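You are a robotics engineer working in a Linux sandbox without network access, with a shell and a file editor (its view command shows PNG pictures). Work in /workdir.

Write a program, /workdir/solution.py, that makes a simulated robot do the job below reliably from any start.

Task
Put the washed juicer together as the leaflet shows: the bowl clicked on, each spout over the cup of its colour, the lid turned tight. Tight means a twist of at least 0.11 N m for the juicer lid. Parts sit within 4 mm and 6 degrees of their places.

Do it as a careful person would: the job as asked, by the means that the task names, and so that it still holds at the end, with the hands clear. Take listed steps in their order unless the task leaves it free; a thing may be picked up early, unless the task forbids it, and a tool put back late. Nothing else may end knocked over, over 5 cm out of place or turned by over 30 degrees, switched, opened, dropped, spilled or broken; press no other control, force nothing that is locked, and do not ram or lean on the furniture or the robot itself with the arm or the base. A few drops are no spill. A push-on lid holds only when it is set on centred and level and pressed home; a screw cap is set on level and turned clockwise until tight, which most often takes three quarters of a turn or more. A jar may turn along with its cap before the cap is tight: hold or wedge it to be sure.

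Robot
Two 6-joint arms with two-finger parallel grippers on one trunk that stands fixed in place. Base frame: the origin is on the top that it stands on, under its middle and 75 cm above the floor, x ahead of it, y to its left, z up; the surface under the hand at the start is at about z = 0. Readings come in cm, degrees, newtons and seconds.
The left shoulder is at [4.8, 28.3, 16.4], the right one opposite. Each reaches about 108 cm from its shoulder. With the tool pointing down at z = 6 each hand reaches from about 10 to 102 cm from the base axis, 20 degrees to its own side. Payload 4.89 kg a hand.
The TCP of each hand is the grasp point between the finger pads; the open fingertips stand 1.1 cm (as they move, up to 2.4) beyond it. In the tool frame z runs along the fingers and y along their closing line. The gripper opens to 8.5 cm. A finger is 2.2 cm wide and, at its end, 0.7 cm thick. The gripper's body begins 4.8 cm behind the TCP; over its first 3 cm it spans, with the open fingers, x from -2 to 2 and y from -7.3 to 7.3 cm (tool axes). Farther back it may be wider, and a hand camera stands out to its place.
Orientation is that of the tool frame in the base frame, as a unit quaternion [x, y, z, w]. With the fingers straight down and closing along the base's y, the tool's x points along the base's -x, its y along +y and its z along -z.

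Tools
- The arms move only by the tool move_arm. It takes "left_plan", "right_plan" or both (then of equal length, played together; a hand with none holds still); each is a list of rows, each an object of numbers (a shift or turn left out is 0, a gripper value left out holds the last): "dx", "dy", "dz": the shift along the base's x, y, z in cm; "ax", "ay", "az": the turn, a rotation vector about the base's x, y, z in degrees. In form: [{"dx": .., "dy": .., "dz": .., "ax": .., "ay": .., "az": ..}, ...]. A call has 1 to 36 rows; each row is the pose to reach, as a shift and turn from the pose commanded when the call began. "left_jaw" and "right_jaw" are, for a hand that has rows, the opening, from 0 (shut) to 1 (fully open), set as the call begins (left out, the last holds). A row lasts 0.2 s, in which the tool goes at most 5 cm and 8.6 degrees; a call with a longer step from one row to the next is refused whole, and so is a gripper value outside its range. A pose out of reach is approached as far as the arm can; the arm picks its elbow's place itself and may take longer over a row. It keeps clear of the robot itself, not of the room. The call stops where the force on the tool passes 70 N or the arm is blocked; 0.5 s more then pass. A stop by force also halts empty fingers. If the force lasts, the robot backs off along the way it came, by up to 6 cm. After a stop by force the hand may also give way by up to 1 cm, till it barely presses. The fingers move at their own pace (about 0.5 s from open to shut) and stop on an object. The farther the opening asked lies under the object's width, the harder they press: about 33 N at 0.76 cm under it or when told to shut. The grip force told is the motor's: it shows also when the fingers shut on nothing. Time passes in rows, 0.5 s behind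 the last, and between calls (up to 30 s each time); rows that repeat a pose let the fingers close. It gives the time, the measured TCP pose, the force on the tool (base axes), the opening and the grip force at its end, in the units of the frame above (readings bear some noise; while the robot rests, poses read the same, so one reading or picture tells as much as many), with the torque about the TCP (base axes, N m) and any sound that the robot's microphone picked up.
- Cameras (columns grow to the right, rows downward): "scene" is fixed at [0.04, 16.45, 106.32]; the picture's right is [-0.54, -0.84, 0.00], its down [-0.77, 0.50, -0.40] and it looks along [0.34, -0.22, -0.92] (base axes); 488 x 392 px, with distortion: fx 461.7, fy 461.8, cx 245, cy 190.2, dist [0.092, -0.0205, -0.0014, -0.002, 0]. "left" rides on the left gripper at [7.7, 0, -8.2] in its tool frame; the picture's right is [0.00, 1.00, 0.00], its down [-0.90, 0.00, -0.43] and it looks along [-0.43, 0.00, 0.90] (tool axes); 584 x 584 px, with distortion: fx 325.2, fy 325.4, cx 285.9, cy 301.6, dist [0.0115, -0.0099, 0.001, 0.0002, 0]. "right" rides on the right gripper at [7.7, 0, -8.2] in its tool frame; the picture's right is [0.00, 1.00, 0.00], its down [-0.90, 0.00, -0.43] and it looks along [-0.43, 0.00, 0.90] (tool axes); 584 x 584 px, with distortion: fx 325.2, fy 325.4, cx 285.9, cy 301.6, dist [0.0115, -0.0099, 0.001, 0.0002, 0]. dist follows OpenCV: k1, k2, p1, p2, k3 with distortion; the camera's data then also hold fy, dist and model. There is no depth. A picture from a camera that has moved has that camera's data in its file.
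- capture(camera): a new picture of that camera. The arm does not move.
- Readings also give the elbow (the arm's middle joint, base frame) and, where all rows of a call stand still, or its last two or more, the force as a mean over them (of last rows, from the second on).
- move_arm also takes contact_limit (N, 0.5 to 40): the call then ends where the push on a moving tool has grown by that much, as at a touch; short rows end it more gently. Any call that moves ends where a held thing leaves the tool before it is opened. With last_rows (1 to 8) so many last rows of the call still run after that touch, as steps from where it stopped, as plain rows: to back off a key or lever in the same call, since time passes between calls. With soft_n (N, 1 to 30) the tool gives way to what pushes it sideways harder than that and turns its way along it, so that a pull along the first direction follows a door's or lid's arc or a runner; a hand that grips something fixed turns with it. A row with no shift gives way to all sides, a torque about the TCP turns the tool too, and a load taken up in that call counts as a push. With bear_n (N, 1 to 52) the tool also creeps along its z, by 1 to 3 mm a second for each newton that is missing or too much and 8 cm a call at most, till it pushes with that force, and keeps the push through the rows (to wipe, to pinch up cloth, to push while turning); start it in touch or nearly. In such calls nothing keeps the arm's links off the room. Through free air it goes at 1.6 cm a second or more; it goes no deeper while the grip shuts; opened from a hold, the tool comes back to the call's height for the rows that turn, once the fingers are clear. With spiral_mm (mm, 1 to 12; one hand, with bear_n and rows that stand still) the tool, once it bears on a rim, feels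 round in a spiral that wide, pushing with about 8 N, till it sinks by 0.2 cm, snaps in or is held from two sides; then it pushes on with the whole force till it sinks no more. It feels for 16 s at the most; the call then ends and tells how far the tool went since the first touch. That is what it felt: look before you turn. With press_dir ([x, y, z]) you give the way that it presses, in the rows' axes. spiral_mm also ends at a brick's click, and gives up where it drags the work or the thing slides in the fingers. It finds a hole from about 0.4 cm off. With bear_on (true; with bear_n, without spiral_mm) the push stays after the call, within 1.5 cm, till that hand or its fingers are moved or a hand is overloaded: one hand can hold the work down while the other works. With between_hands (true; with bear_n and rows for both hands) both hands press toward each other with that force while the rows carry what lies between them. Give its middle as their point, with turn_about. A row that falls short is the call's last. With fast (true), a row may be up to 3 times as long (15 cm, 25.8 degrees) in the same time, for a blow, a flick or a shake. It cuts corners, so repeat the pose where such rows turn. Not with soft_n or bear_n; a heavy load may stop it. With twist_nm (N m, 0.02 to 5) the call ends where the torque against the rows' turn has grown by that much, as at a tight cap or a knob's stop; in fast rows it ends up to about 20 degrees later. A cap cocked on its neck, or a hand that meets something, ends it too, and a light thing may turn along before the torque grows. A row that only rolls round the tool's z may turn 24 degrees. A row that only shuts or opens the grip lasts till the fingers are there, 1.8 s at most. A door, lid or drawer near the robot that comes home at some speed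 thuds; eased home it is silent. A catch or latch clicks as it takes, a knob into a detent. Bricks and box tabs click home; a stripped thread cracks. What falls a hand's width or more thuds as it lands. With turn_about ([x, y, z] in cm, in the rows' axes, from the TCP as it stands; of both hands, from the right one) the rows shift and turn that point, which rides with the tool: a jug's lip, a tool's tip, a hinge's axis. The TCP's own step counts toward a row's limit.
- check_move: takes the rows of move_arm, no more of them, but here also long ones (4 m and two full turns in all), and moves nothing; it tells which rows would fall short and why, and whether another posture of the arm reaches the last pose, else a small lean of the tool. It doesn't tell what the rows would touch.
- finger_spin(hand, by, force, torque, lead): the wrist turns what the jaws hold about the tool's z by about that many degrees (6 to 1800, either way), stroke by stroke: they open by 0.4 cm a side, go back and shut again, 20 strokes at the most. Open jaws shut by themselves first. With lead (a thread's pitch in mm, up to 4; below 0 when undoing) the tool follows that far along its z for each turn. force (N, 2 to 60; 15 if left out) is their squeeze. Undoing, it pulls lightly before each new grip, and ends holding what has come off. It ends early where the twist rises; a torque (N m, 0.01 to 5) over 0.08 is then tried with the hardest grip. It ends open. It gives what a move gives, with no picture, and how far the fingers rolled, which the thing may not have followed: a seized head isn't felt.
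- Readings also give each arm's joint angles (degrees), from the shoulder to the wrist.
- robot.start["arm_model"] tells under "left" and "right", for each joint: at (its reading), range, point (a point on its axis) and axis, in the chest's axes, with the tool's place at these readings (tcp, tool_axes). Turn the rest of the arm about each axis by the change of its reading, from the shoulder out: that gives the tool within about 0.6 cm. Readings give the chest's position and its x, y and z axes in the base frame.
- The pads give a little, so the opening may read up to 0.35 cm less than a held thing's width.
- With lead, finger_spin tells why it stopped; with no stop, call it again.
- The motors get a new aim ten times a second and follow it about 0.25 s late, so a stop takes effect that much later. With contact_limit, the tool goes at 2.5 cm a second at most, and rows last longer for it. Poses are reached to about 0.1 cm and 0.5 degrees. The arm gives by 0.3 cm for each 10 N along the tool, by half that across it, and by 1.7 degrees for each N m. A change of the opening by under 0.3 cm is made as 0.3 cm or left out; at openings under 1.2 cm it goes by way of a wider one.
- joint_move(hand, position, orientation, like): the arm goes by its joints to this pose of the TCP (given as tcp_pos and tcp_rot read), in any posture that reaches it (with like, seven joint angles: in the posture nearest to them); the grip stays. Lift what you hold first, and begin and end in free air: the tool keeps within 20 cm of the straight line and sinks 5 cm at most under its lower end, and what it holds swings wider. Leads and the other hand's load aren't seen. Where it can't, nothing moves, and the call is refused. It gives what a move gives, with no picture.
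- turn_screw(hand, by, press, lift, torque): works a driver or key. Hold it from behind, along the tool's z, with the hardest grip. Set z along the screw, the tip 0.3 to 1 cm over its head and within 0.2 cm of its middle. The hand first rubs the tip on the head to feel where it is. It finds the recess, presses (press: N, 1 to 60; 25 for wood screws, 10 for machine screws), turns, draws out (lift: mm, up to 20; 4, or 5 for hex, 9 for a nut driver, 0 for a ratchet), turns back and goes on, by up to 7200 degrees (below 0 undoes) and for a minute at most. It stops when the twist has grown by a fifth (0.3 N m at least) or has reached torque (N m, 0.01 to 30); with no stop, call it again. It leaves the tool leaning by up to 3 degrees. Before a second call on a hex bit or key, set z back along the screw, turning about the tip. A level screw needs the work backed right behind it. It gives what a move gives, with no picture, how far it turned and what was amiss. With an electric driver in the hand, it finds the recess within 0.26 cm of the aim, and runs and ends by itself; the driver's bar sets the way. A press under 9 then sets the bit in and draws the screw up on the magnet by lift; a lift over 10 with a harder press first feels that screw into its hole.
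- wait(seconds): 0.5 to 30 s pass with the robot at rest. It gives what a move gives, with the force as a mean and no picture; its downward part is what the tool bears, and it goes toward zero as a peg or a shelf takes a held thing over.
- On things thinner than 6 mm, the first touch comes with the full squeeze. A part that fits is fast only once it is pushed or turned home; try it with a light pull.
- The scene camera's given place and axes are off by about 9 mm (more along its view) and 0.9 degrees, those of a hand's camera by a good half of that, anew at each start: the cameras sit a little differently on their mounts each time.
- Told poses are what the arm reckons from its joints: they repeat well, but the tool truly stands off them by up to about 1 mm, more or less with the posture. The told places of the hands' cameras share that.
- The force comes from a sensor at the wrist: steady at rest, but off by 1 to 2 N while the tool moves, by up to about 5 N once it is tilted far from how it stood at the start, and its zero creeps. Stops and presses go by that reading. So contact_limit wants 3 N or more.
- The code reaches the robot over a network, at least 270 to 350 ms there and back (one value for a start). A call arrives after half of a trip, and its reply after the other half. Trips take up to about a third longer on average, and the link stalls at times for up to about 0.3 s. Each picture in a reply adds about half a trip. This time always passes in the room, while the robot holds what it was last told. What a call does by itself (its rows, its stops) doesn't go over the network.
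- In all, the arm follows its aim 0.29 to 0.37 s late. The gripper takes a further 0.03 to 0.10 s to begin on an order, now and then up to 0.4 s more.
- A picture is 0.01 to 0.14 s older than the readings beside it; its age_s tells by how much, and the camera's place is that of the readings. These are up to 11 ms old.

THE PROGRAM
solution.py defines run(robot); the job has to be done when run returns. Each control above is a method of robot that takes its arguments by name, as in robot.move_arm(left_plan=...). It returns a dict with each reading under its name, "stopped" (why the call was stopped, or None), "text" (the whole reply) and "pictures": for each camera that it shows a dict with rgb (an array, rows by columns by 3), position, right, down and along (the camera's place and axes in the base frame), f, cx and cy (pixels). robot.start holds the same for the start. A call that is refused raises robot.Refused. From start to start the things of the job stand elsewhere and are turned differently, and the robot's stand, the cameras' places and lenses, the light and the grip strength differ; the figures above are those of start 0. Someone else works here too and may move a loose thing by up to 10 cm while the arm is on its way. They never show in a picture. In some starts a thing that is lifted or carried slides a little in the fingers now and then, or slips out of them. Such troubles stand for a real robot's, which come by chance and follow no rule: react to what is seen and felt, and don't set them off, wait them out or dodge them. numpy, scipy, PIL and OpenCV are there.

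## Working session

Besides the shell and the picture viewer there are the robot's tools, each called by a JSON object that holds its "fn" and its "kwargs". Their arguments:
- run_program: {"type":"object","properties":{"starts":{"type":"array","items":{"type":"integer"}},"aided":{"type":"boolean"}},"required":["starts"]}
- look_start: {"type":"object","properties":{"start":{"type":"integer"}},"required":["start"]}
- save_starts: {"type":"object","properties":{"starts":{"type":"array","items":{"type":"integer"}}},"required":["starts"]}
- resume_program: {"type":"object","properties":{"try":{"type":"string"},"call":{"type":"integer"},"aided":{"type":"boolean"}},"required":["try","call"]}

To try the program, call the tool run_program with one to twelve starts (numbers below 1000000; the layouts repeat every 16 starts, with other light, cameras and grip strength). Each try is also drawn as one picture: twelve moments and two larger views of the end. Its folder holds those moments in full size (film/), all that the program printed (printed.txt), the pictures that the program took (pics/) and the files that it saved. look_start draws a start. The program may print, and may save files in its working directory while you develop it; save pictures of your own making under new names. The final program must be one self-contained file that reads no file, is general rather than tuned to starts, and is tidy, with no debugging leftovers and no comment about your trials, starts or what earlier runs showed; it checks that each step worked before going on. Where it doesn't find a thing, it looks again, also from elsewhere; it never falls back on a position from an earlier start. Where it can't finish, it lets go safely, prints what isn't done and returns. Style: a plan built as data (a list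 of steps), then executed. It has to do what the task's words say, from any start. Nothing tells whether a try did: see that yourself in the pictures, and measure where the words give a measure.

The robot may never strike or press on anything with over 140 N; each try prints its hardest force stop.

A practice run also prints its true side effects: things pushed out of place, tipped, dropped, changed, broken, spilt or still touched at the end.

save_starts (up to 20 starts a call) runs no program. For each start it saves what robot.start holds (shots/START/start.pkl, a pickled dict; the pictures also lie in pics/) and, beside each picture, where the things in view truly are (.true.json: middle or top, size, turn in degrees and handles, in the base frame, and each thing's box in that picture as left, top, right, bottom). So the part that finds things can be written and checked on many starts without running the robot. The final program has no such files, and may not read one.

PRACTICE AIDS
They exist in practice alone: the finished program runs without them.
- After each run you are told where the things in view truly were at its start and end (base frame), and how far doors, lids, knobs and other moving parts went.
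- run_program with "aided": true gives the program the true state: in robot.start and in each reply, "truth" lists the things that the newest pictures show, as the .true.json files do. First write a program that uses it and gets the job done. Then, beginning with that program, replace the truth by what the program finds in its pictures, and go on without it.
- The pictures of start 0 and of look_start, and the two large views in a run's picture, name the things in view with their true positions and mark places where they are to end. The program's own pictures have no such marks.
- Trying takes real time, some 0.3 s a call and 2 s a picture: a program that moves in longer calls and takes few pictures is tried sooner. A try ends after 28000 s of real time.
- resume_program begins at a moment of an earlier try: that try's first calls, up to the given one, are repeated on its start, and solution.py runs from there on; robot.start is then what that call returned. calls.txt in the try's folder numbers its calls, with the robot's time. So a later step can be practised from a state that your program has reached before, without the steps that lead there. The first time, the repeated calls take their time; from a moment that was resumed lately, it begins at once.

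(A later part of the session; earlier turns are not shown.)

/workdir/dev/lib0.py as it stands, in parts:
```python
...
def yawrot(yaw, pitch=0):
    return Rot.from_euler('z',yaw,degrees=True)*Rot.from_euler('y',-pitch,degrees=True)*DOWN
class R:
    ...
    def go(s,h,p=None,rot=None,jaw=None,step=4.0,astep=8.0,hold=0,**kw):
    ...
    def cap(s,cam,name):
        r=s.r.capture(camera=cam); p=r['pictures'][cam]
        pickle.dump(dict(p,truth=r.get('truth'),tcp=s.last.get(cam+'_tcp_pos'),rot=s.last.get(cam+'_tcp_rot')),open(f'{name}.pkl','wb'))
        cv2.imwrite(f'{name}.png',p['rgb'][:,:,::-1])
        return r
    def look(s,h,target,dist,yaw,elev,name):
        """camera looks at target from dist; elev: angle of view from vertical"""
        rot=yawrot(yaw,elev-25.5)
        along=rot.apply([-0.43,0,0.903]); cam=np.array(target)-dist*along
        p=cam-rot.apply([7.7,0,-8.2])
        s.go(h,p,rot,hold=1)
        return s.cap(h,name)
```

{"fn": "run_program", "kwargs": {"starts": [0], "aided": true}}

```text
start 0: the program ran to its end; ended at 25 s after 21 calls; force stops 0; side effects: none; picture: runs/003_start0/film.png
truly, at the start (base frame, cm): juicer base middle [33.4, -3.9, 5.5], turned 9.0 degrees; juice cup middle [26.4, -24.6, 3.4], turned 61.0 degrees; pulp cup middle [45.8, -39.1, 3.4], turned -90.0 degrees; juice sieve middle [36.6, -37.6, 1.4], turned -90.0 degrees; hopper middle [30.3, 32.1, 2.1], turned -15.0 degrees; strainer basket middle [24.3, -38.7, 4.1], turned 40.0 degrees; auger middle [32.4, 20.7, 4.1], turned -93.0 degrees; pusher middle [23.4, 22.5, 4.4], turned -93.0 degrees; juicing bowl middle [43.7, 27.6, 4.2], turned -93.0 degrees; juicer lid middle [43.1, -24.8, 4.2], turned -90.0 degrees; square bowl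 middle [54.1, 52.7, 17.1], turned -78.0 degrees; square bowl middle [62.8, 35.2, 2.2], turned -113.0 degrees; teal tray middle [35.2, 28.0, 0.6], turned -93.0 degrees; juicer leaflet middle [61.8, -29.7, 13.3], turned -90.0 degrees; wire rack middle [59.2, 59.9, 8.6], turned -90.0 degrees; blue tray middle [34.8, -30.6, 0.6], turned -90.0 degrees
truly, at the end (base frame, cm): juicer base middle [33.4, -3.9, 5.5], turned 9.0 degrees; juice cup middle [26.4, -24.6, 3.4], turned 61.0 degrees; pulp cup middle [45.8, -39.1, 3.4], turned -90.0 degrees; juice sieve middle [36.6, -37.6, 1.4], turned -90.0 degrees; hopper middle [30.3, 32.1, 2.1], turned -15.0 degrees; strainer basket middle [24.3, -38.7, 4.1], turned 40.0 degrees; auger middle [32.4, 20.7, 4.1], turned -93.0 degrees; pusher middle [23.4, 22.5, 4.4], turned -93.0 degrees; juicing bowl middle [43.7, 27.6, 4.2], turned -93.0 degrees; juicer lid middle [43.1, -24.8, 4.2], turned -90.0 degrees; juicer leaflet middle [61.8, -29.7, 13.3], turned -90.0 degrees; blue tray middle [34.8, -30.6, 0.6], turned -90.0 degrees; square bowl middle [54.1, 52.7, 17.1], turned -78.0 degrees; square bowl middle [62.8, 35.2, 2.2], turned -113.0 degrees; teal tray middle [35.2, 28.0, 0.6], turned -93.0 degrees; wire rack middle [59.2, 59.9, 8.6], turned -90.0 degrees
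['Refused', '_answer', '_n', 'start']
clock: 2.2
left_tcp_pos: [50.41, 24.63, 34.69]
left_tcp_rot: [0.0, 1.0, 0.0, 0.0]
left_force: [0.0, 0.3, 0.0]
left_torque: [-0.04, 0.0, 0.0]
left_gripper_width: 8.53
left_grip_force: 0.0
left_joint angles: [5.0, -4.6, 0.0, 94.4, 89.8, 90.0, 5.1]
left_elbow: [2.49, 41.62, 58.8]
right_tcp_pos: [39.95, -30.01, 36.01]
right_tcp_rot: [0.0, 1.0, 0.001, 0.0]
right_force: [-0.9, 0.6, 0.4]
right_torque: [-0.07, -0.1, 0.01]
right_gripper_width: 8.53
right_grip_force: 0.0
right_joint angles: [-2.4, -21.4, 0.0, 105.2, 83.7, 89.9, -2.5]
right_elbow: [-9.49, -40.6, 55.99]
right joints allow a turn about the tool's z of: [170.0, -170.0]
chest position: [0.01, 0.01, 16.4]
chest axes: [[1.0, -0.0001, 0.0], [0.0001, 1.0, 0.0], [0.0, 0.0, 1.0]]
dict_keys(['stopped', 'text', 'clock', 'left_tcp_pos', 'left_tcp_rot', 'left_force', 'left_torque', 'left_gripper_width', 'left_grip_force', 'left_joint angles', 'left_elbow', 'right_tcp_pos', 'right_tcp_rot', 'right_force', 'right_torque', 'right_gripper_width', 'right_grip_force', 'right_joint angles', 'right_elbow', "right joints allow a turn about the tool's z of", 'chest position', 'chest axes', 'truth', 'pictures']) dict_keys([])
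taken
dict_keys(['stopped', 'text', 'taken', 'truth', 'pictures'])
clock: 24.3
left_tcp_pos: [50.41, 24.63, 34.69]
left_tcp_rot: [0.0, 1.0, 0.0, 0.0]
left_force: [0.5, 0.0, 0.3]
left_torque: [-0.01, 0.06, 0.0]
left_gripper_width: 8.53
left_grip_force: 0.0
left_joint angles: [5.0, -4.6, 0.0, 94.4, 89.8, 90.0, 5.1]
left_elbow: [2.49, 41.62, 58.8]
right_tcp_pos: [51.89, -41.01, 17.49]
right_tcp_rot: [0.0, 0.977, -0.001, 0.212]
right_force: [-0.1, 0.6, -0.3]
right_torque: [-0.12, -0.03, -0.06]
right_gripper_width: 8.53
right_grip_force: 0.1
right_joint angles: [-20.3, -10.8, 0.0, 136.0, 148.4, 81.8, -18.6]
right_elbow: [-1.21, -38.59, 58.09]
right joints allow a turn about the tool's z of: [190.0, -150.0]
chest position: [0.01, 0.01, 16.4]
chest axes: [[1.0, 0.0, 0.0], [0.0, 1.0, 0.0], [0.0, 0.0, 1.0]]
```

```bash
cd /workdir; ls runs/003_start0 runs/003_start0/*/ | head -80; cat runs/003_start0/calls.txt | head; python3 -c "
import cv2,numpy as np
d='runs/003_start0/'
def L(n,s=1): return cv2.resize(cv2.imread(d+n+'.png')[::-1,::-1],None,fx=s,fy=s,interpolation=cv2.INTER_CUBIC)
cv2.imwrite('pics/a.png',L('leaf_all',2.5))
for r in 'tmb':
    o=[0,1,2] if r!='m' else [2,1,0]
    cv2.imwrite(f'pics/l{r}.png',np.hstack([L(f'leaf_{r}{i}',1.15) for i in o]))
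"
```

```text
runs/003_start0:
calls.txt
film
film.png
leaf_all.pkl
leaf_all.png
leaf_b0.pkl
leaf_b0.png
leaf_b1.pkl
leaf_b1.png
leaf_b2.pkl
leaf_b2.png
leaf_m0.pkl
leaf_m0.png
leaf_m1.pkl
leaf_m1.png
leaf_m2.pkl
leaf_m2.png
leaf_t0.pkl
leaf_t0.png
leaf_t1.pkl
leaf_t1.png
leaf_t2.pkl
leaf_t2.png
pics
printed.txt
solution.py

runs/003_start0/film/:
00_0s.png
01_0s.png
02_7s.png
03_7s.png
04_7s.png
05_13s.png
06_13s.png
07_20s.png
08_20s.png
09_20s.png
10_25s.png
11_25s.png

runs/003_start0/pics/:
000_left.json
000_left.png
000_right.json
000_right.png
000_scene.json
000_scene.png
003_right.json
003_right.png
006_right.json
006_right.png
008_right.json
008_right.png
010_right.json
010_right.png
013_right.json
013_right.png
015_right.json
015_right.png
017_right.json
017_right.png
020_right.json
020_right.png
022_right.json
022_right.png
024_right.json
024_right.png
1 2.2 s move_arm
2 4.3 s move_arm
3 4.7 s capture
4 6.9 s move_arm
5 7.2 s capture
6 9.1 s move_arm
7 9.4 s capture
8 11.3 s move_arm
9 11.6 s capture
10 13.5 s move_arm
```

View /workdir/pics/a.png

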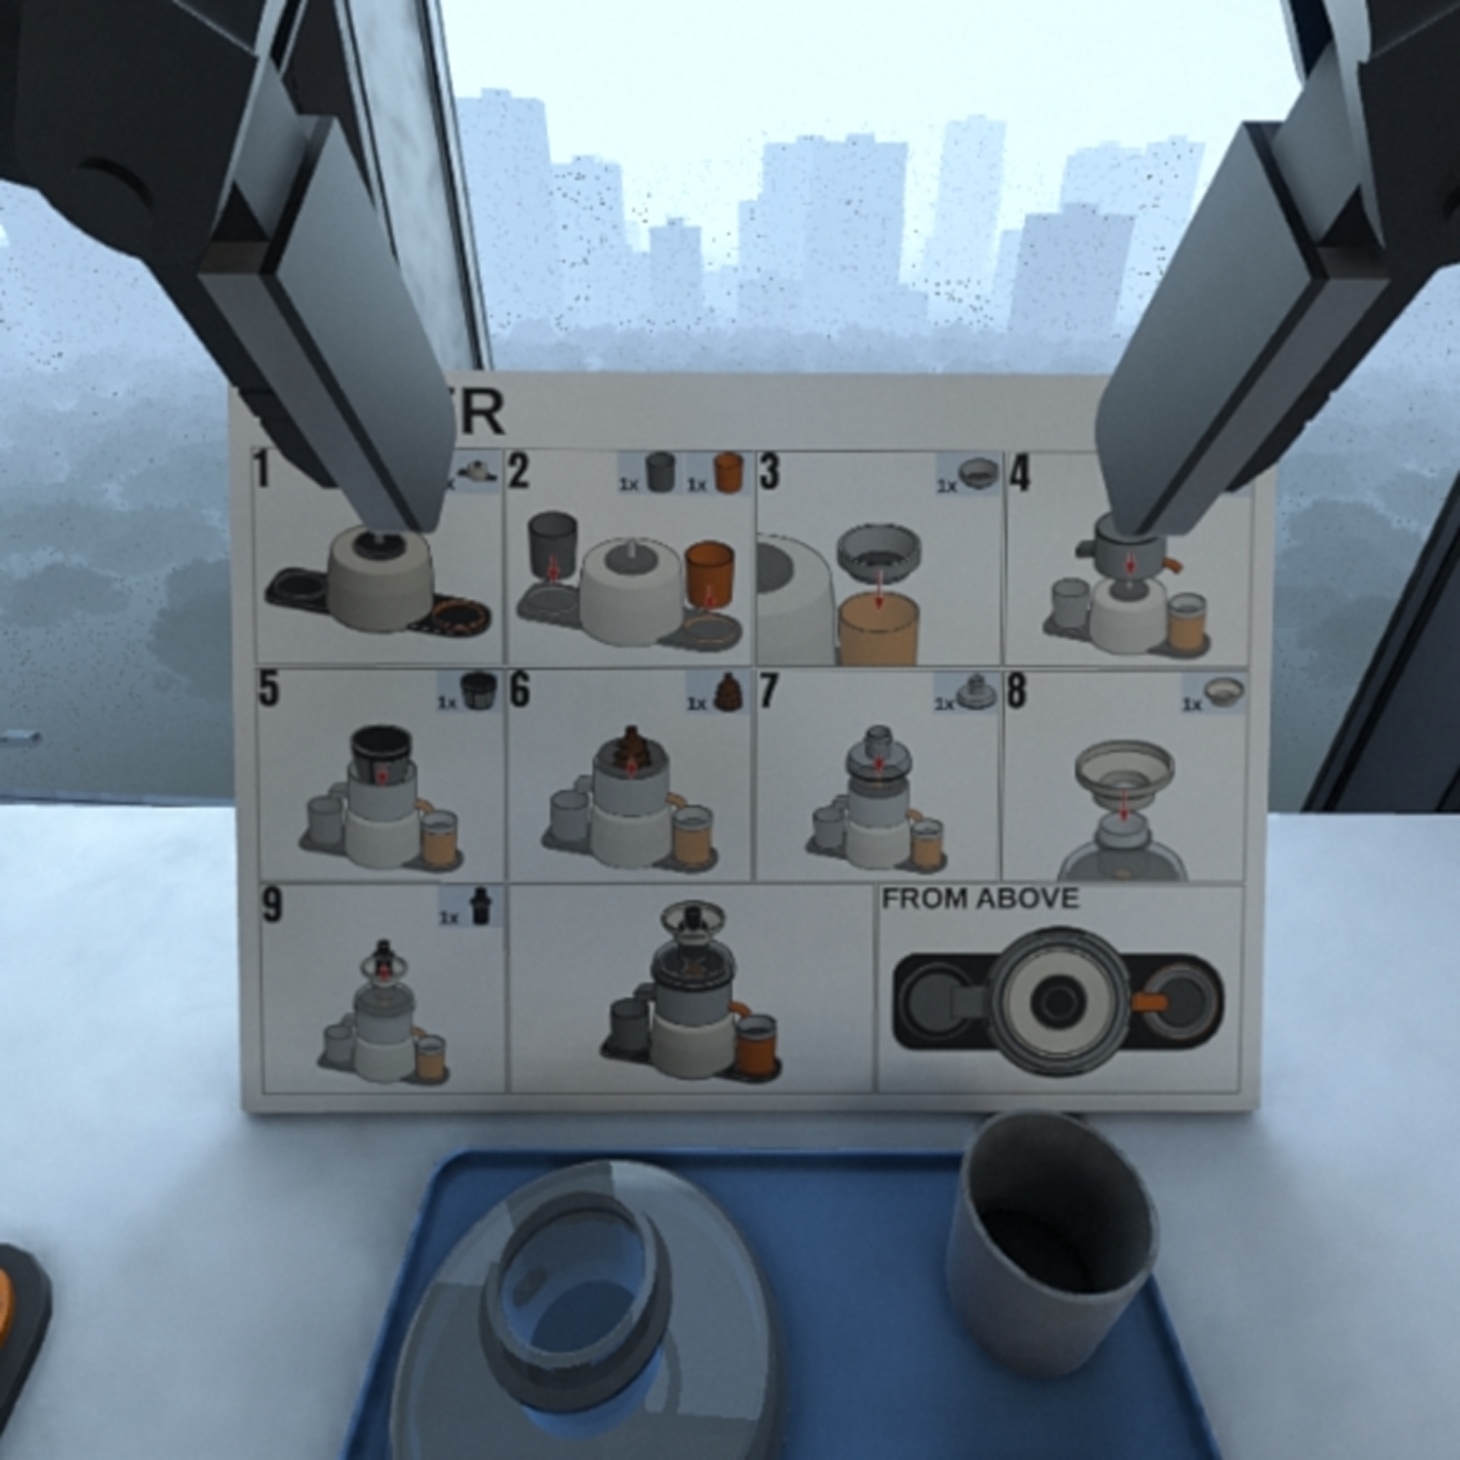

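View /workdir/pics/lm.png

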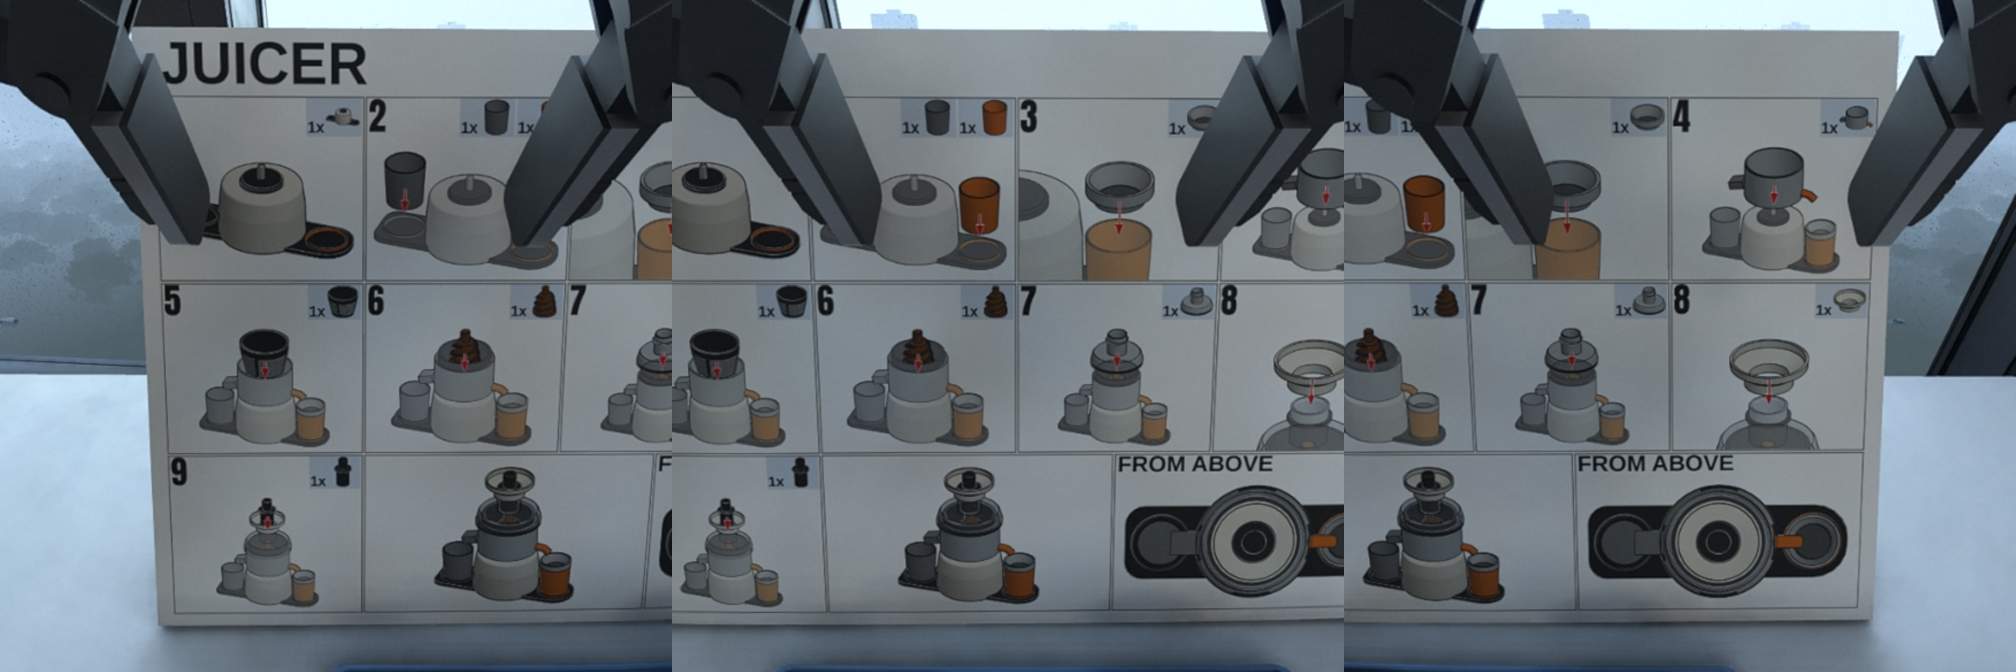

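View /workdir/pics/lb.png

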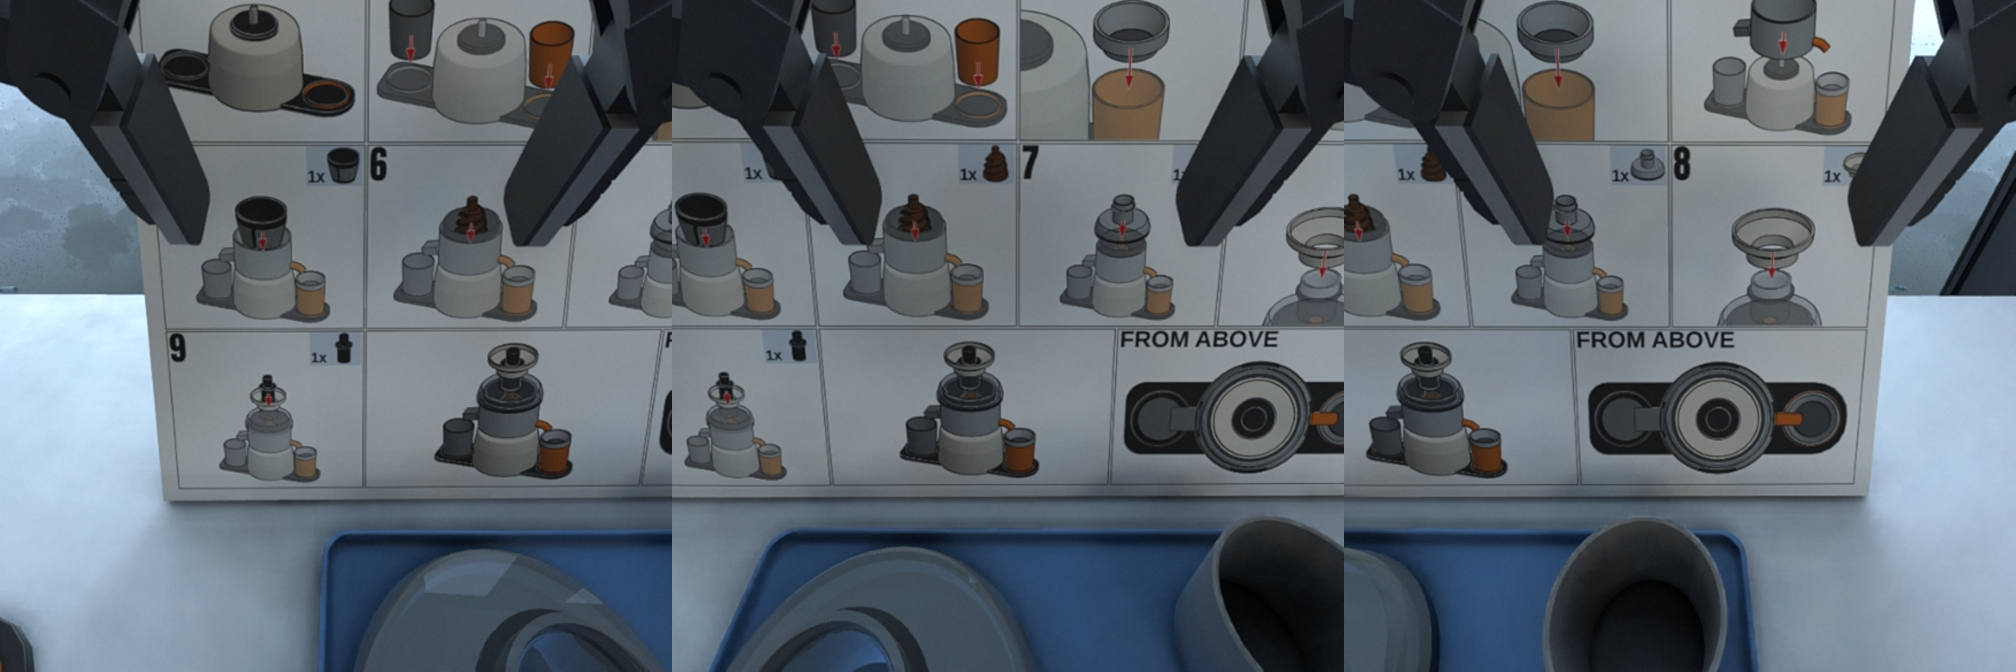

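```bash
cd /workdir; cat > solution.py <<'EOF'
import sys; sys.path.insert(0,'/workdir/dev')
from lib0 import *
def run(robot):
    r=R(robot)
    T={t['name']:t for t in robot.start['truth']}
    print(robot.start['truth'][:2])
    for h,names in (('right',['juicer base','juicer lid','pulp cup','juice sieve','strainer basket','juice cup']),('left',['juicing bowl','auger','pusher','hopper'])):
        for n in names:
            c=np.array(T[n]['centre']); top=T[n]['foot_top_z'][1]
            k=n.split()[-1] if 'cup' not in n else n.split()[0]
            r.go(h,[r.cmd[h][0][0],r.cmd[h][0][1],22])
            # from straight above, tool vertical
            r.go(h,[c[0]+3,c[1],max(top+7,15)],yawrot(0),hold=1); r.cap(h,k+'_v')
            r.look(h,[c[0],c[1],top],20,0,0,k+'_top')
            r.go(h,[r.cmd[h][0][0],r.cmd[h][0][1],22])
            r.look(h,[c[0],c[1],c[2]-1.5],26,0,50,k+'_side')
        r.go(h,[r.cmd[h][0][0],r.cmd[h][0][1],30],yawrot(0))
EOF
```

```text
(no output)
```

{"fn": "run_program", "kwargs": {"starts": [0], "aided": true}}

```text
start 0: the program ran to its end; ended at 110 s after 82 calls; force stops 0; side effects: none; picture: runs/004_start0/film.png
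truly, at the start (base frame, cm): juicer base middle [33.4, -3.9, 5.5], turned 9.0 degrees; juice cup middle [26.4, -24.6, 3.4], turned 61.0 degrees; pulp cup middle [45.8, -39.1, 3.4], turned -90.0 degrees; juice sieve middle [36.6, -37.6, 1.4], turned -90.0 degrees; hopper middle [30.3, 32.1, 2.1], turned -15.0 degrees; strainer basket middle [24.3, -38.7, 4.1], turned 40.0 degrees; auger middle [32.4, 20.7, 4.1], turned -93.0 degrees; pusher middle [23.4, 22.5, 4.4], turned -93.0 degrees; juicing bowl middle [43.7, 27.6, 4.2], turned -93.0 degrees; juicer lid middle [43.1, -24.8, 4.2], turned -90.0 degrees; square bowl middle [54.1, 52.7, 17.1], turned -78.0 degrees; square bowl middle [62.8, 35.2, 2.2], turned -113.0 degrees; teal tray middle [35.2, 28.0, 0.6], turned -93.0 degrees; juicer leaflet middle [61.8, -29.7, 13.3], turned -90.0 degrees; wire rack middle [59.2, 59.9, 8.6], turned -90.0 degrees; blue tray middle [34.8, -30.6, 0.6], turned -90.0 degrees
truly, at the end (base frame, cm): juicer base middle [33.4, -3.9, 5.5], turned 9.0 degrees; juice cup middle [26.4, -24.6, 3.4], turned 61.0 degrees; pulp cup middle [45.8, -39.1, 3.4], turned -90.0 degrees; juice sieve middle [36.6, -37.6, 1.4], turned -90.0 degrees; hopper middle [30.3, 32.1, 2.1], turned -15.0 degrees; strainer basket middle [24.3, -38.7, 4.1], turned 40.0 degrees; auger middle [32.4, 20.7, 4.1], turned -93.0 degrees; pusher middle [23.4, 22.5, 4.4], turned -93.0 degrees; juicing bowl middle [43.7, 27.6, 4.2], turned -93.0 degrees; juicer lid middle [43.1, -24.8, 4.2], turned -90.0 degrees; teal tray middle [35.2, 28.0, 0.6], turned -93.0 degrees; blue tray middle [34.8, -30.6, 0.6], turned -90.0 degrees
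[{'name': 'juicer base', 'centre': [33.4, -3.9, 5.5], 'size': [27.0, 12.4, 11.0], 'yaw': 9.0, 'tilt': 0, 'foot_top_z': [0.0, 11.0]}, {'name': 'juice cup', 'centre': [26.4, -24.6, 3.4], 'size': [5.8, 5.8, 6.0], 'yaw': 61.0, 'tilt': 0, 'foot_top_z': [0.4, 6.4]}]
```

```bash
cd /workdir; cat > dev/mont.py <<'EOF'
import cv2,numpy as np,sys
def mont(files,out,cols=3,crop=None,scale=1.0,gamma=1.0,flip=True):
    ims=[]
    for f in files:
        im=cv2.imread(f) if isinstance(f,str) else f
        if crop: im=im[crop[1]:crop[3],crop[0]:crop[2]]
        if flip: im=im[::-1,::-1]
        im=cv2.resize(im,None,fx=scale,fy=scale,interpolation=cv2.INTER_CUBIC if scale>1 else cv2.INTER_AREA)
        if gamma!=1: im=(255*(im/255.)**gamma).astype(np.uint8)
        im=im.copy()
        if isinstance(f,str): cv2.putText(im,'/'.join(f.replace('/pics','').split('/')[-2:])[:-4],(3,14),0,0.45,(0,255,255),1)
        ims.append(im)
    while len(ims)%cols: ims.append(np.zeros_like(ims[0]))
    cv2.imwrite(out,np.vstack([np.hstack(ims[i:i+cols]) for i in range(0,len(ims),cols)]))
EOF
python3 -c "
import sys; sys.path.insert(0,'dev')
from mont import mont
d='runs/004_start0/'
for i,ns in enumerate([['base','lid','bowl'],['pulp','sieve','basket'],['auger','pusher','hopper']]):
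    mont([d+n+'_'+v+'.png' for v in ['top','side'] for n in ns],f'pics/m{i}.png',crop=(136,140,436,440),scale=2.1,gamma=0.7)
"
```

```text
(no output)
```

View /workdir/pics/m0.png

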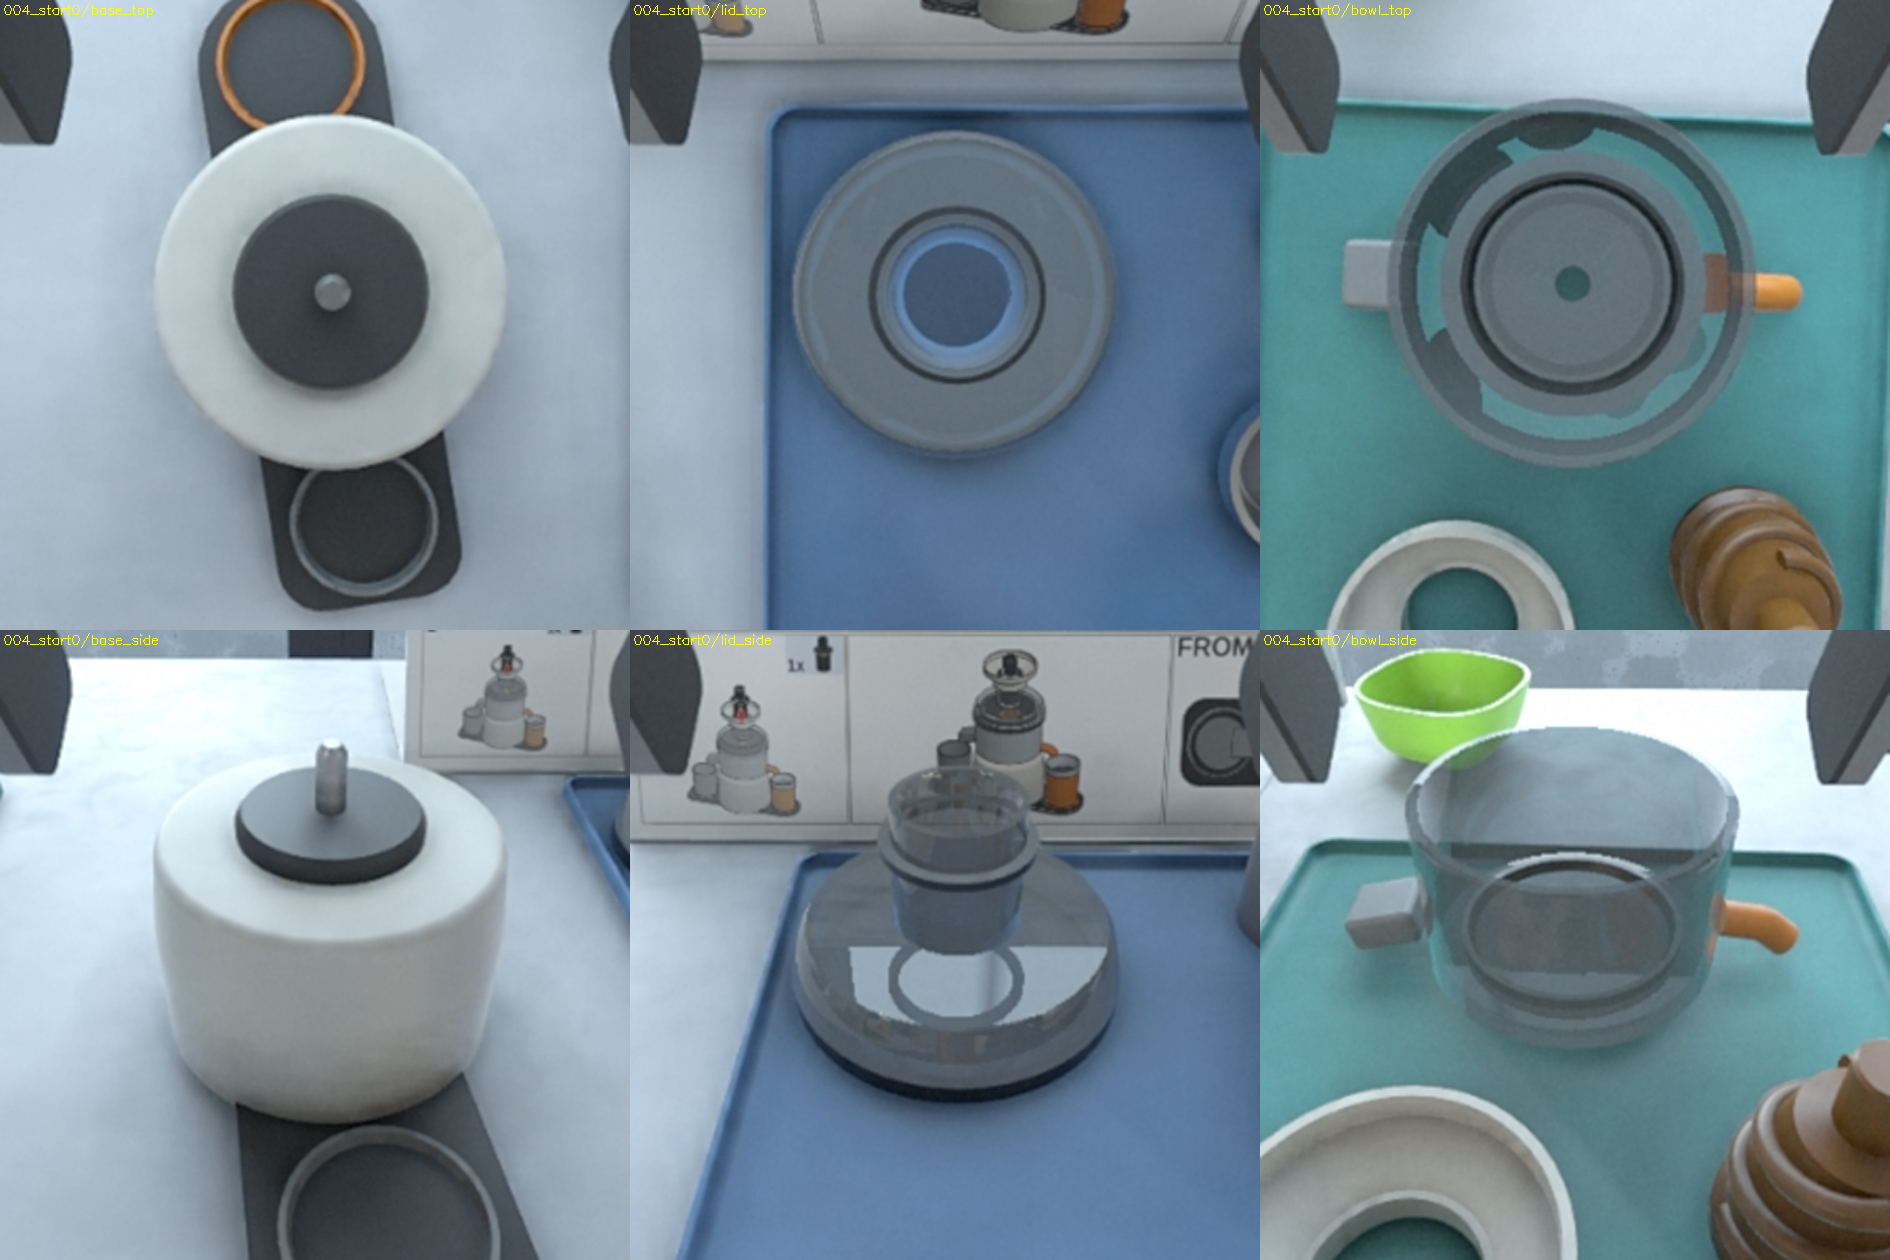

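View /workdir/pics/m1.png

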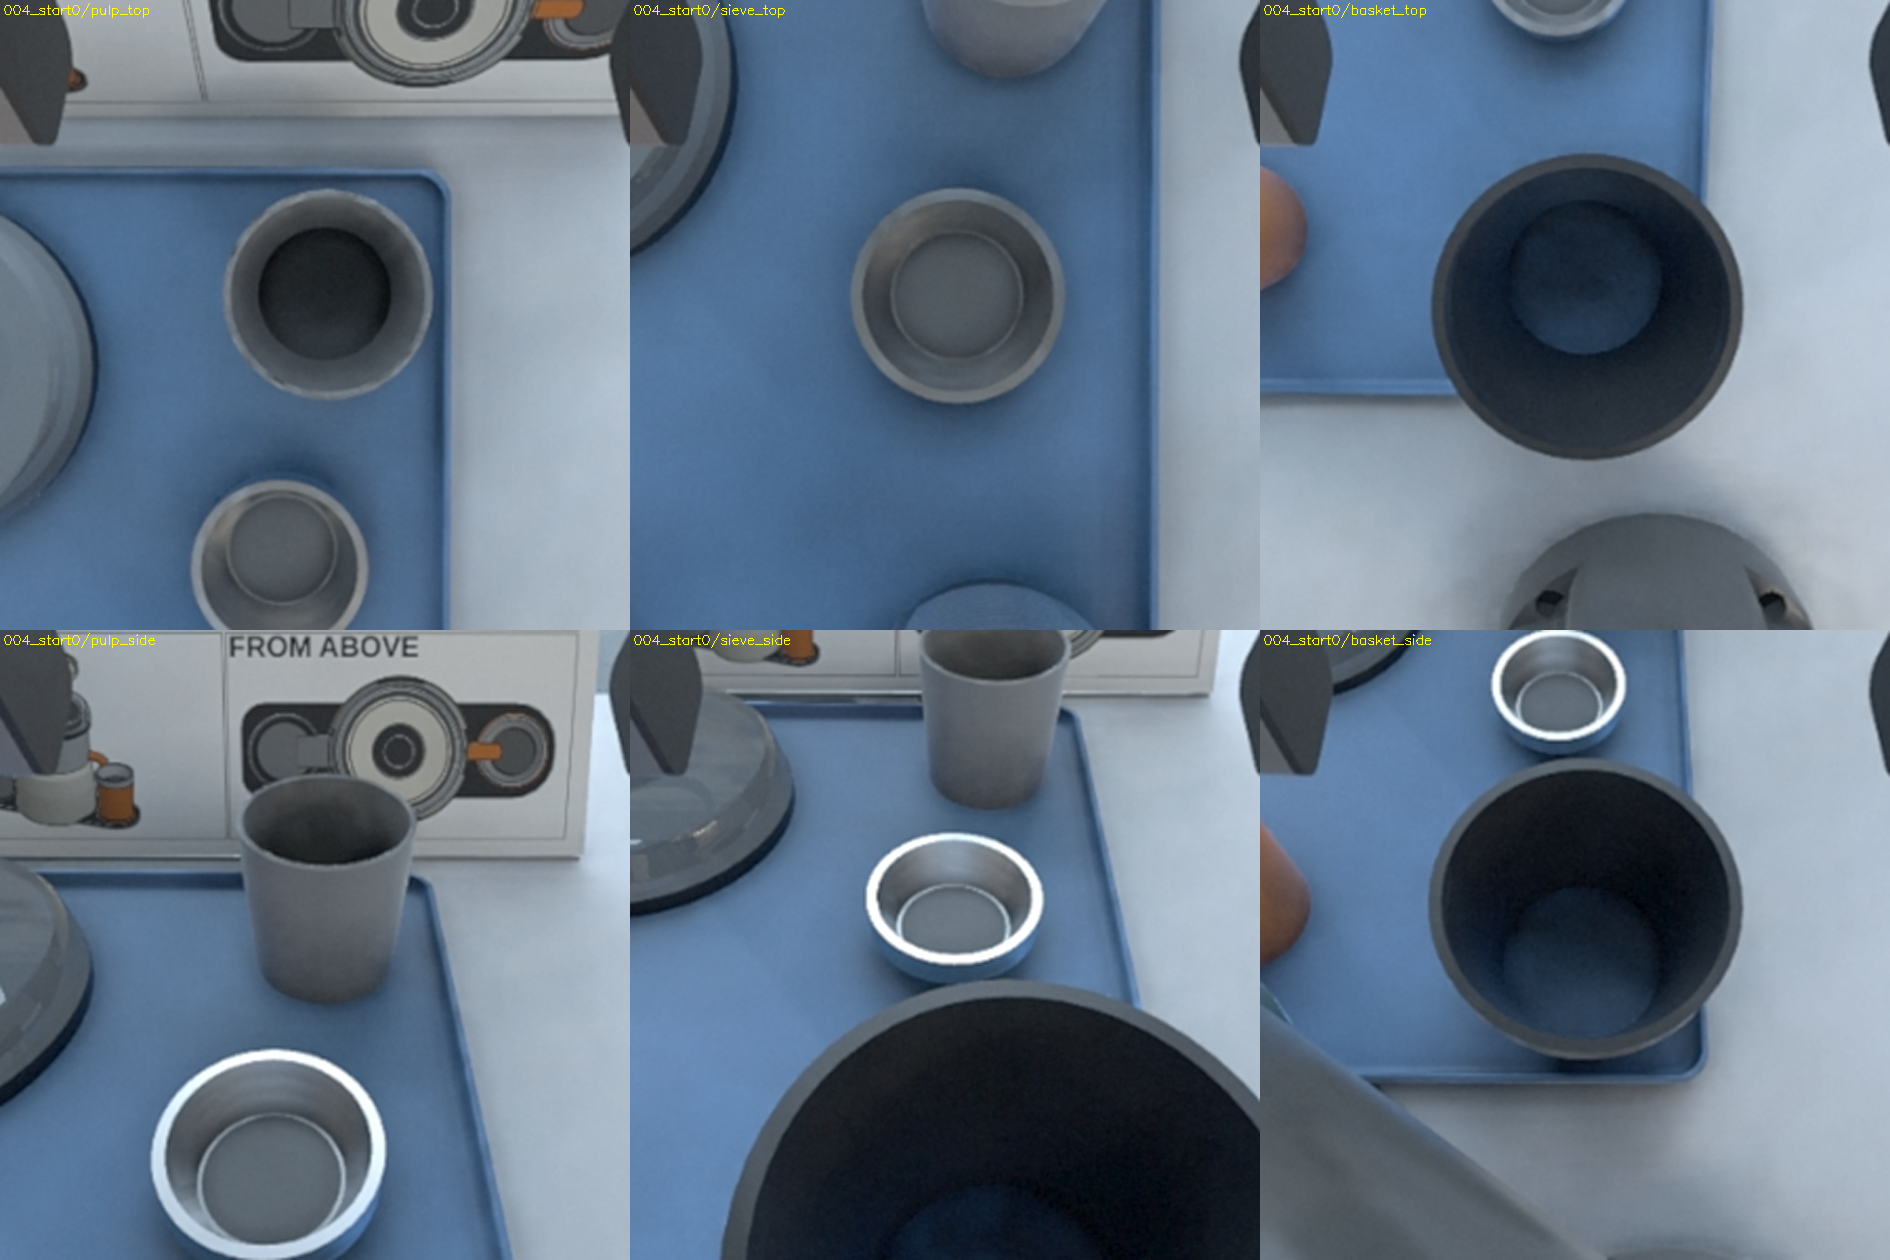

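View /workdir/pics/m2.png

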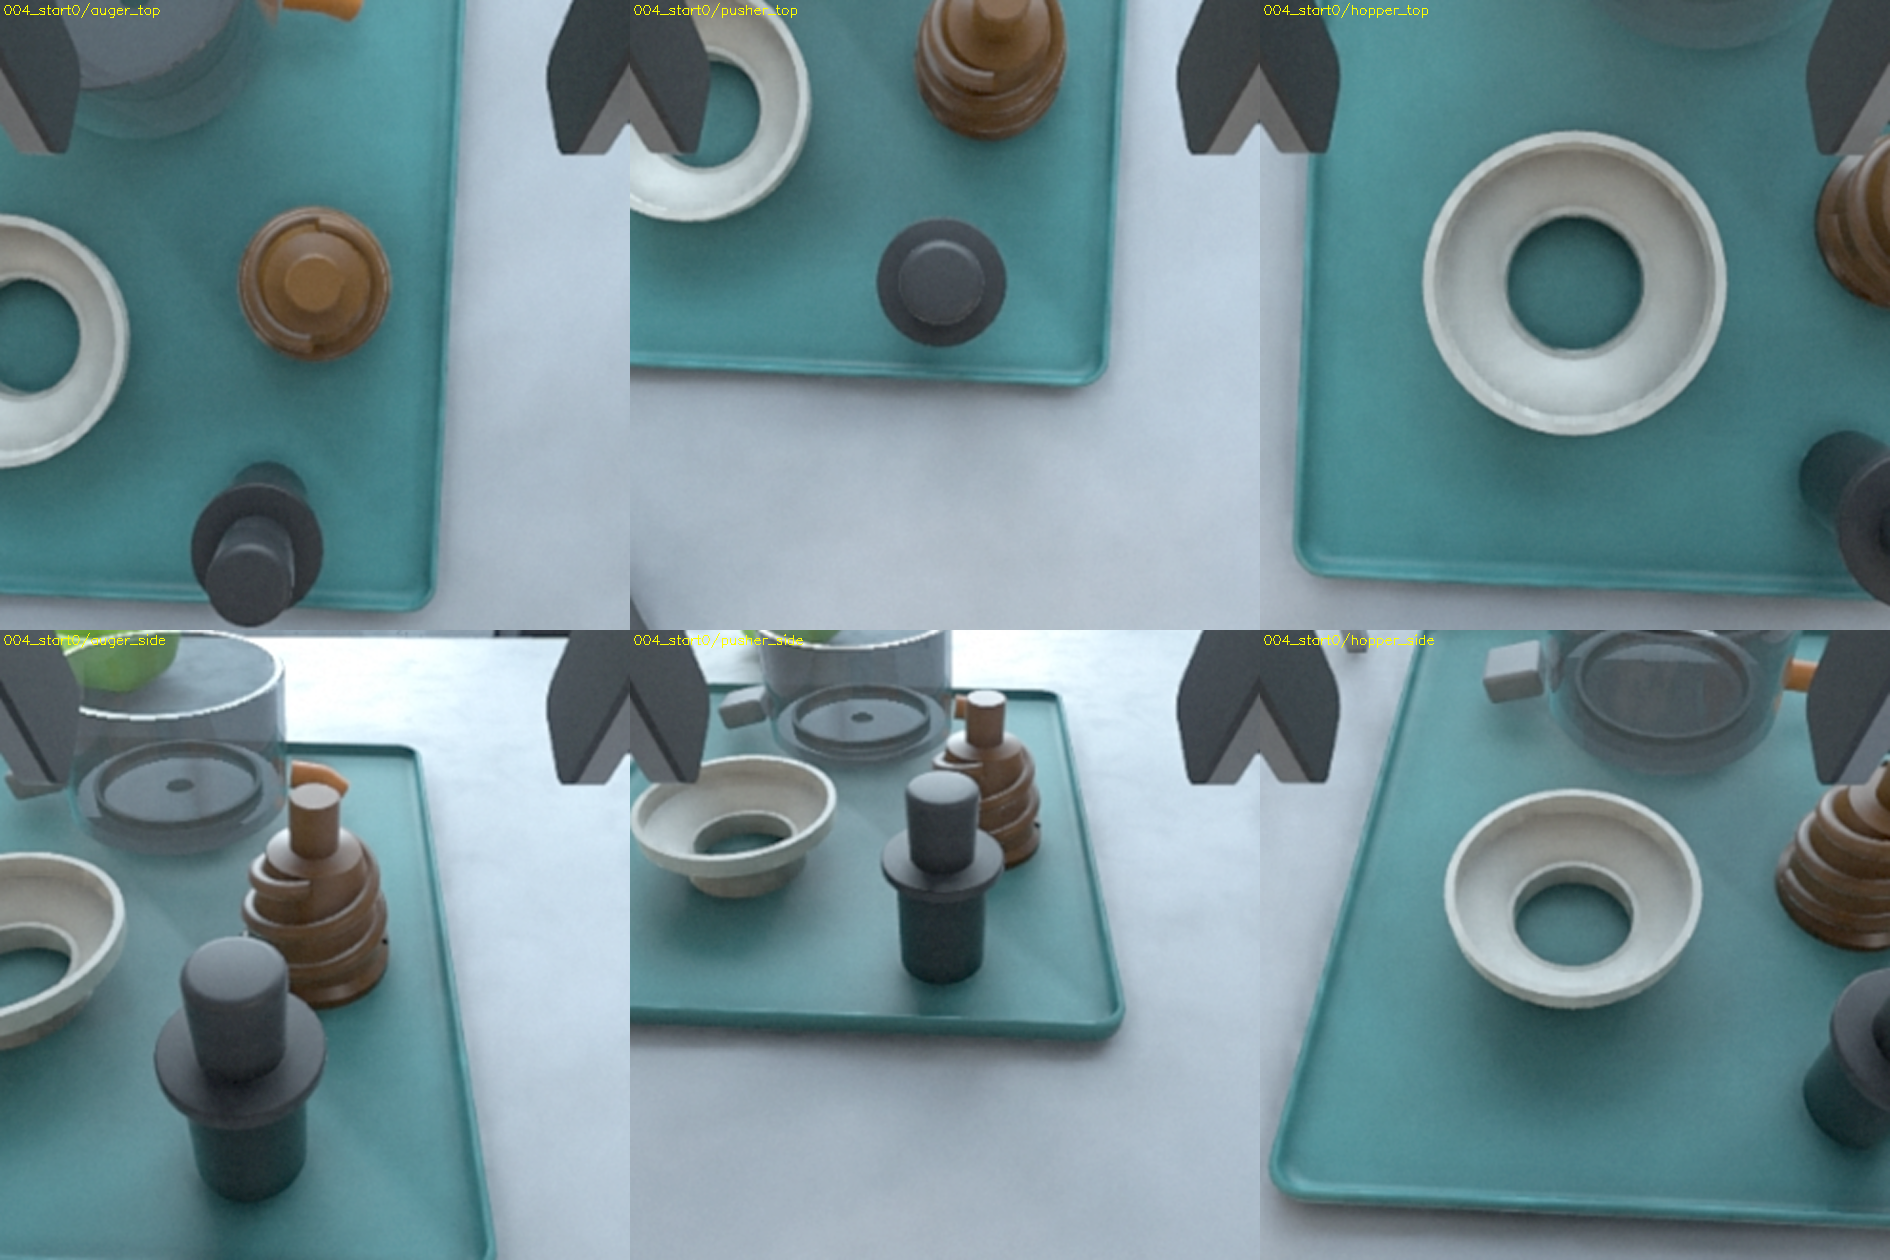

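```bash
cd /workdir; cat > solution.py <<'EOF'
import sys; sys.path.insert(0,'/workdir/dev')
from lib0 import *
def run(robot):
    r=R(robot)
    T={t['name']:t for t in robot.start['truth']}
    b=np.array(T['juicer base']['centre'])
    r.go('left',[35,40,35])
    for h in ('right','left'):
        i=0
        for yaw,dist,elev in [(0,26,0),(0,26,25.5),(60,26,25.5),(120,26,25.5),(90,26,5),(-60,26,25.5),(-120,26,25.5),(-90,26,5),(0,38,25.5),(0,28,55)]:
            if abs(yaw)>50 or i>5: r.go(h,r.cmd[h][0],yawrot(yaw/2))
            r.look(h,[b[0],b[1],6],dist,yaw,elev,f'cal_{h}_{i}'); i+=1
            print(h,yaw,r.last[h+'_joint angles'],r.last['stopped'])
        r.go(h,[35,r.cmd[h][0][1],30],yawrot(0))
        if h=='right':
            for k,(n,yaw,d,e) in enumerate([('juicer base',0,22,72),('juicer base',-30,24,75),('juicer lid',-60,22,70),('juice cup',-60,19,68),('strainer basket',-85,22,68),('juice sieve',-70,20,60)]):
                c=np.array(T[n]['centre'])
                r.go(h,[r.cmd[h][0][0],r.cmd[h][0][1],28])
                r.look(h,[c[0],c[1],c[2]+12],d,yaw,e,'tmp')
                r.look(h,[c[0],c[1],c[2]+2],d,yaw,e,f'low_{h}_{k}')
                r.go(h,[r.cmd[h][0][0],r.cmd[h][0][1],28])
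            r.go(h,[35,-40,35],yawrot(0))
        else:
            for k,(n,yaw,d,e) in enumerate([('auger',70,19,70),('pusher',70,19,70),('juicing bowl',60,22,68),('hopper',-60,19,70),('juicing bowl',-20,24,60)]):
                c=np.array(T[n]['centre'])
                r.go(h,[r.cmd[h][0][0],r.cmd[h][0][1],28])
                r.look(h,[c[0],c[1],c[2]+14],d,yaw,e,'tmp')
                r.look(h,[c[0],c[1],c[2]+3],d,yaw,e,f'low_{h}_{k}')
                r.go(h,[r.cmd[h][0][0],r.cmd[h][0][1],28])
EOF
```

```text
(no output)
```

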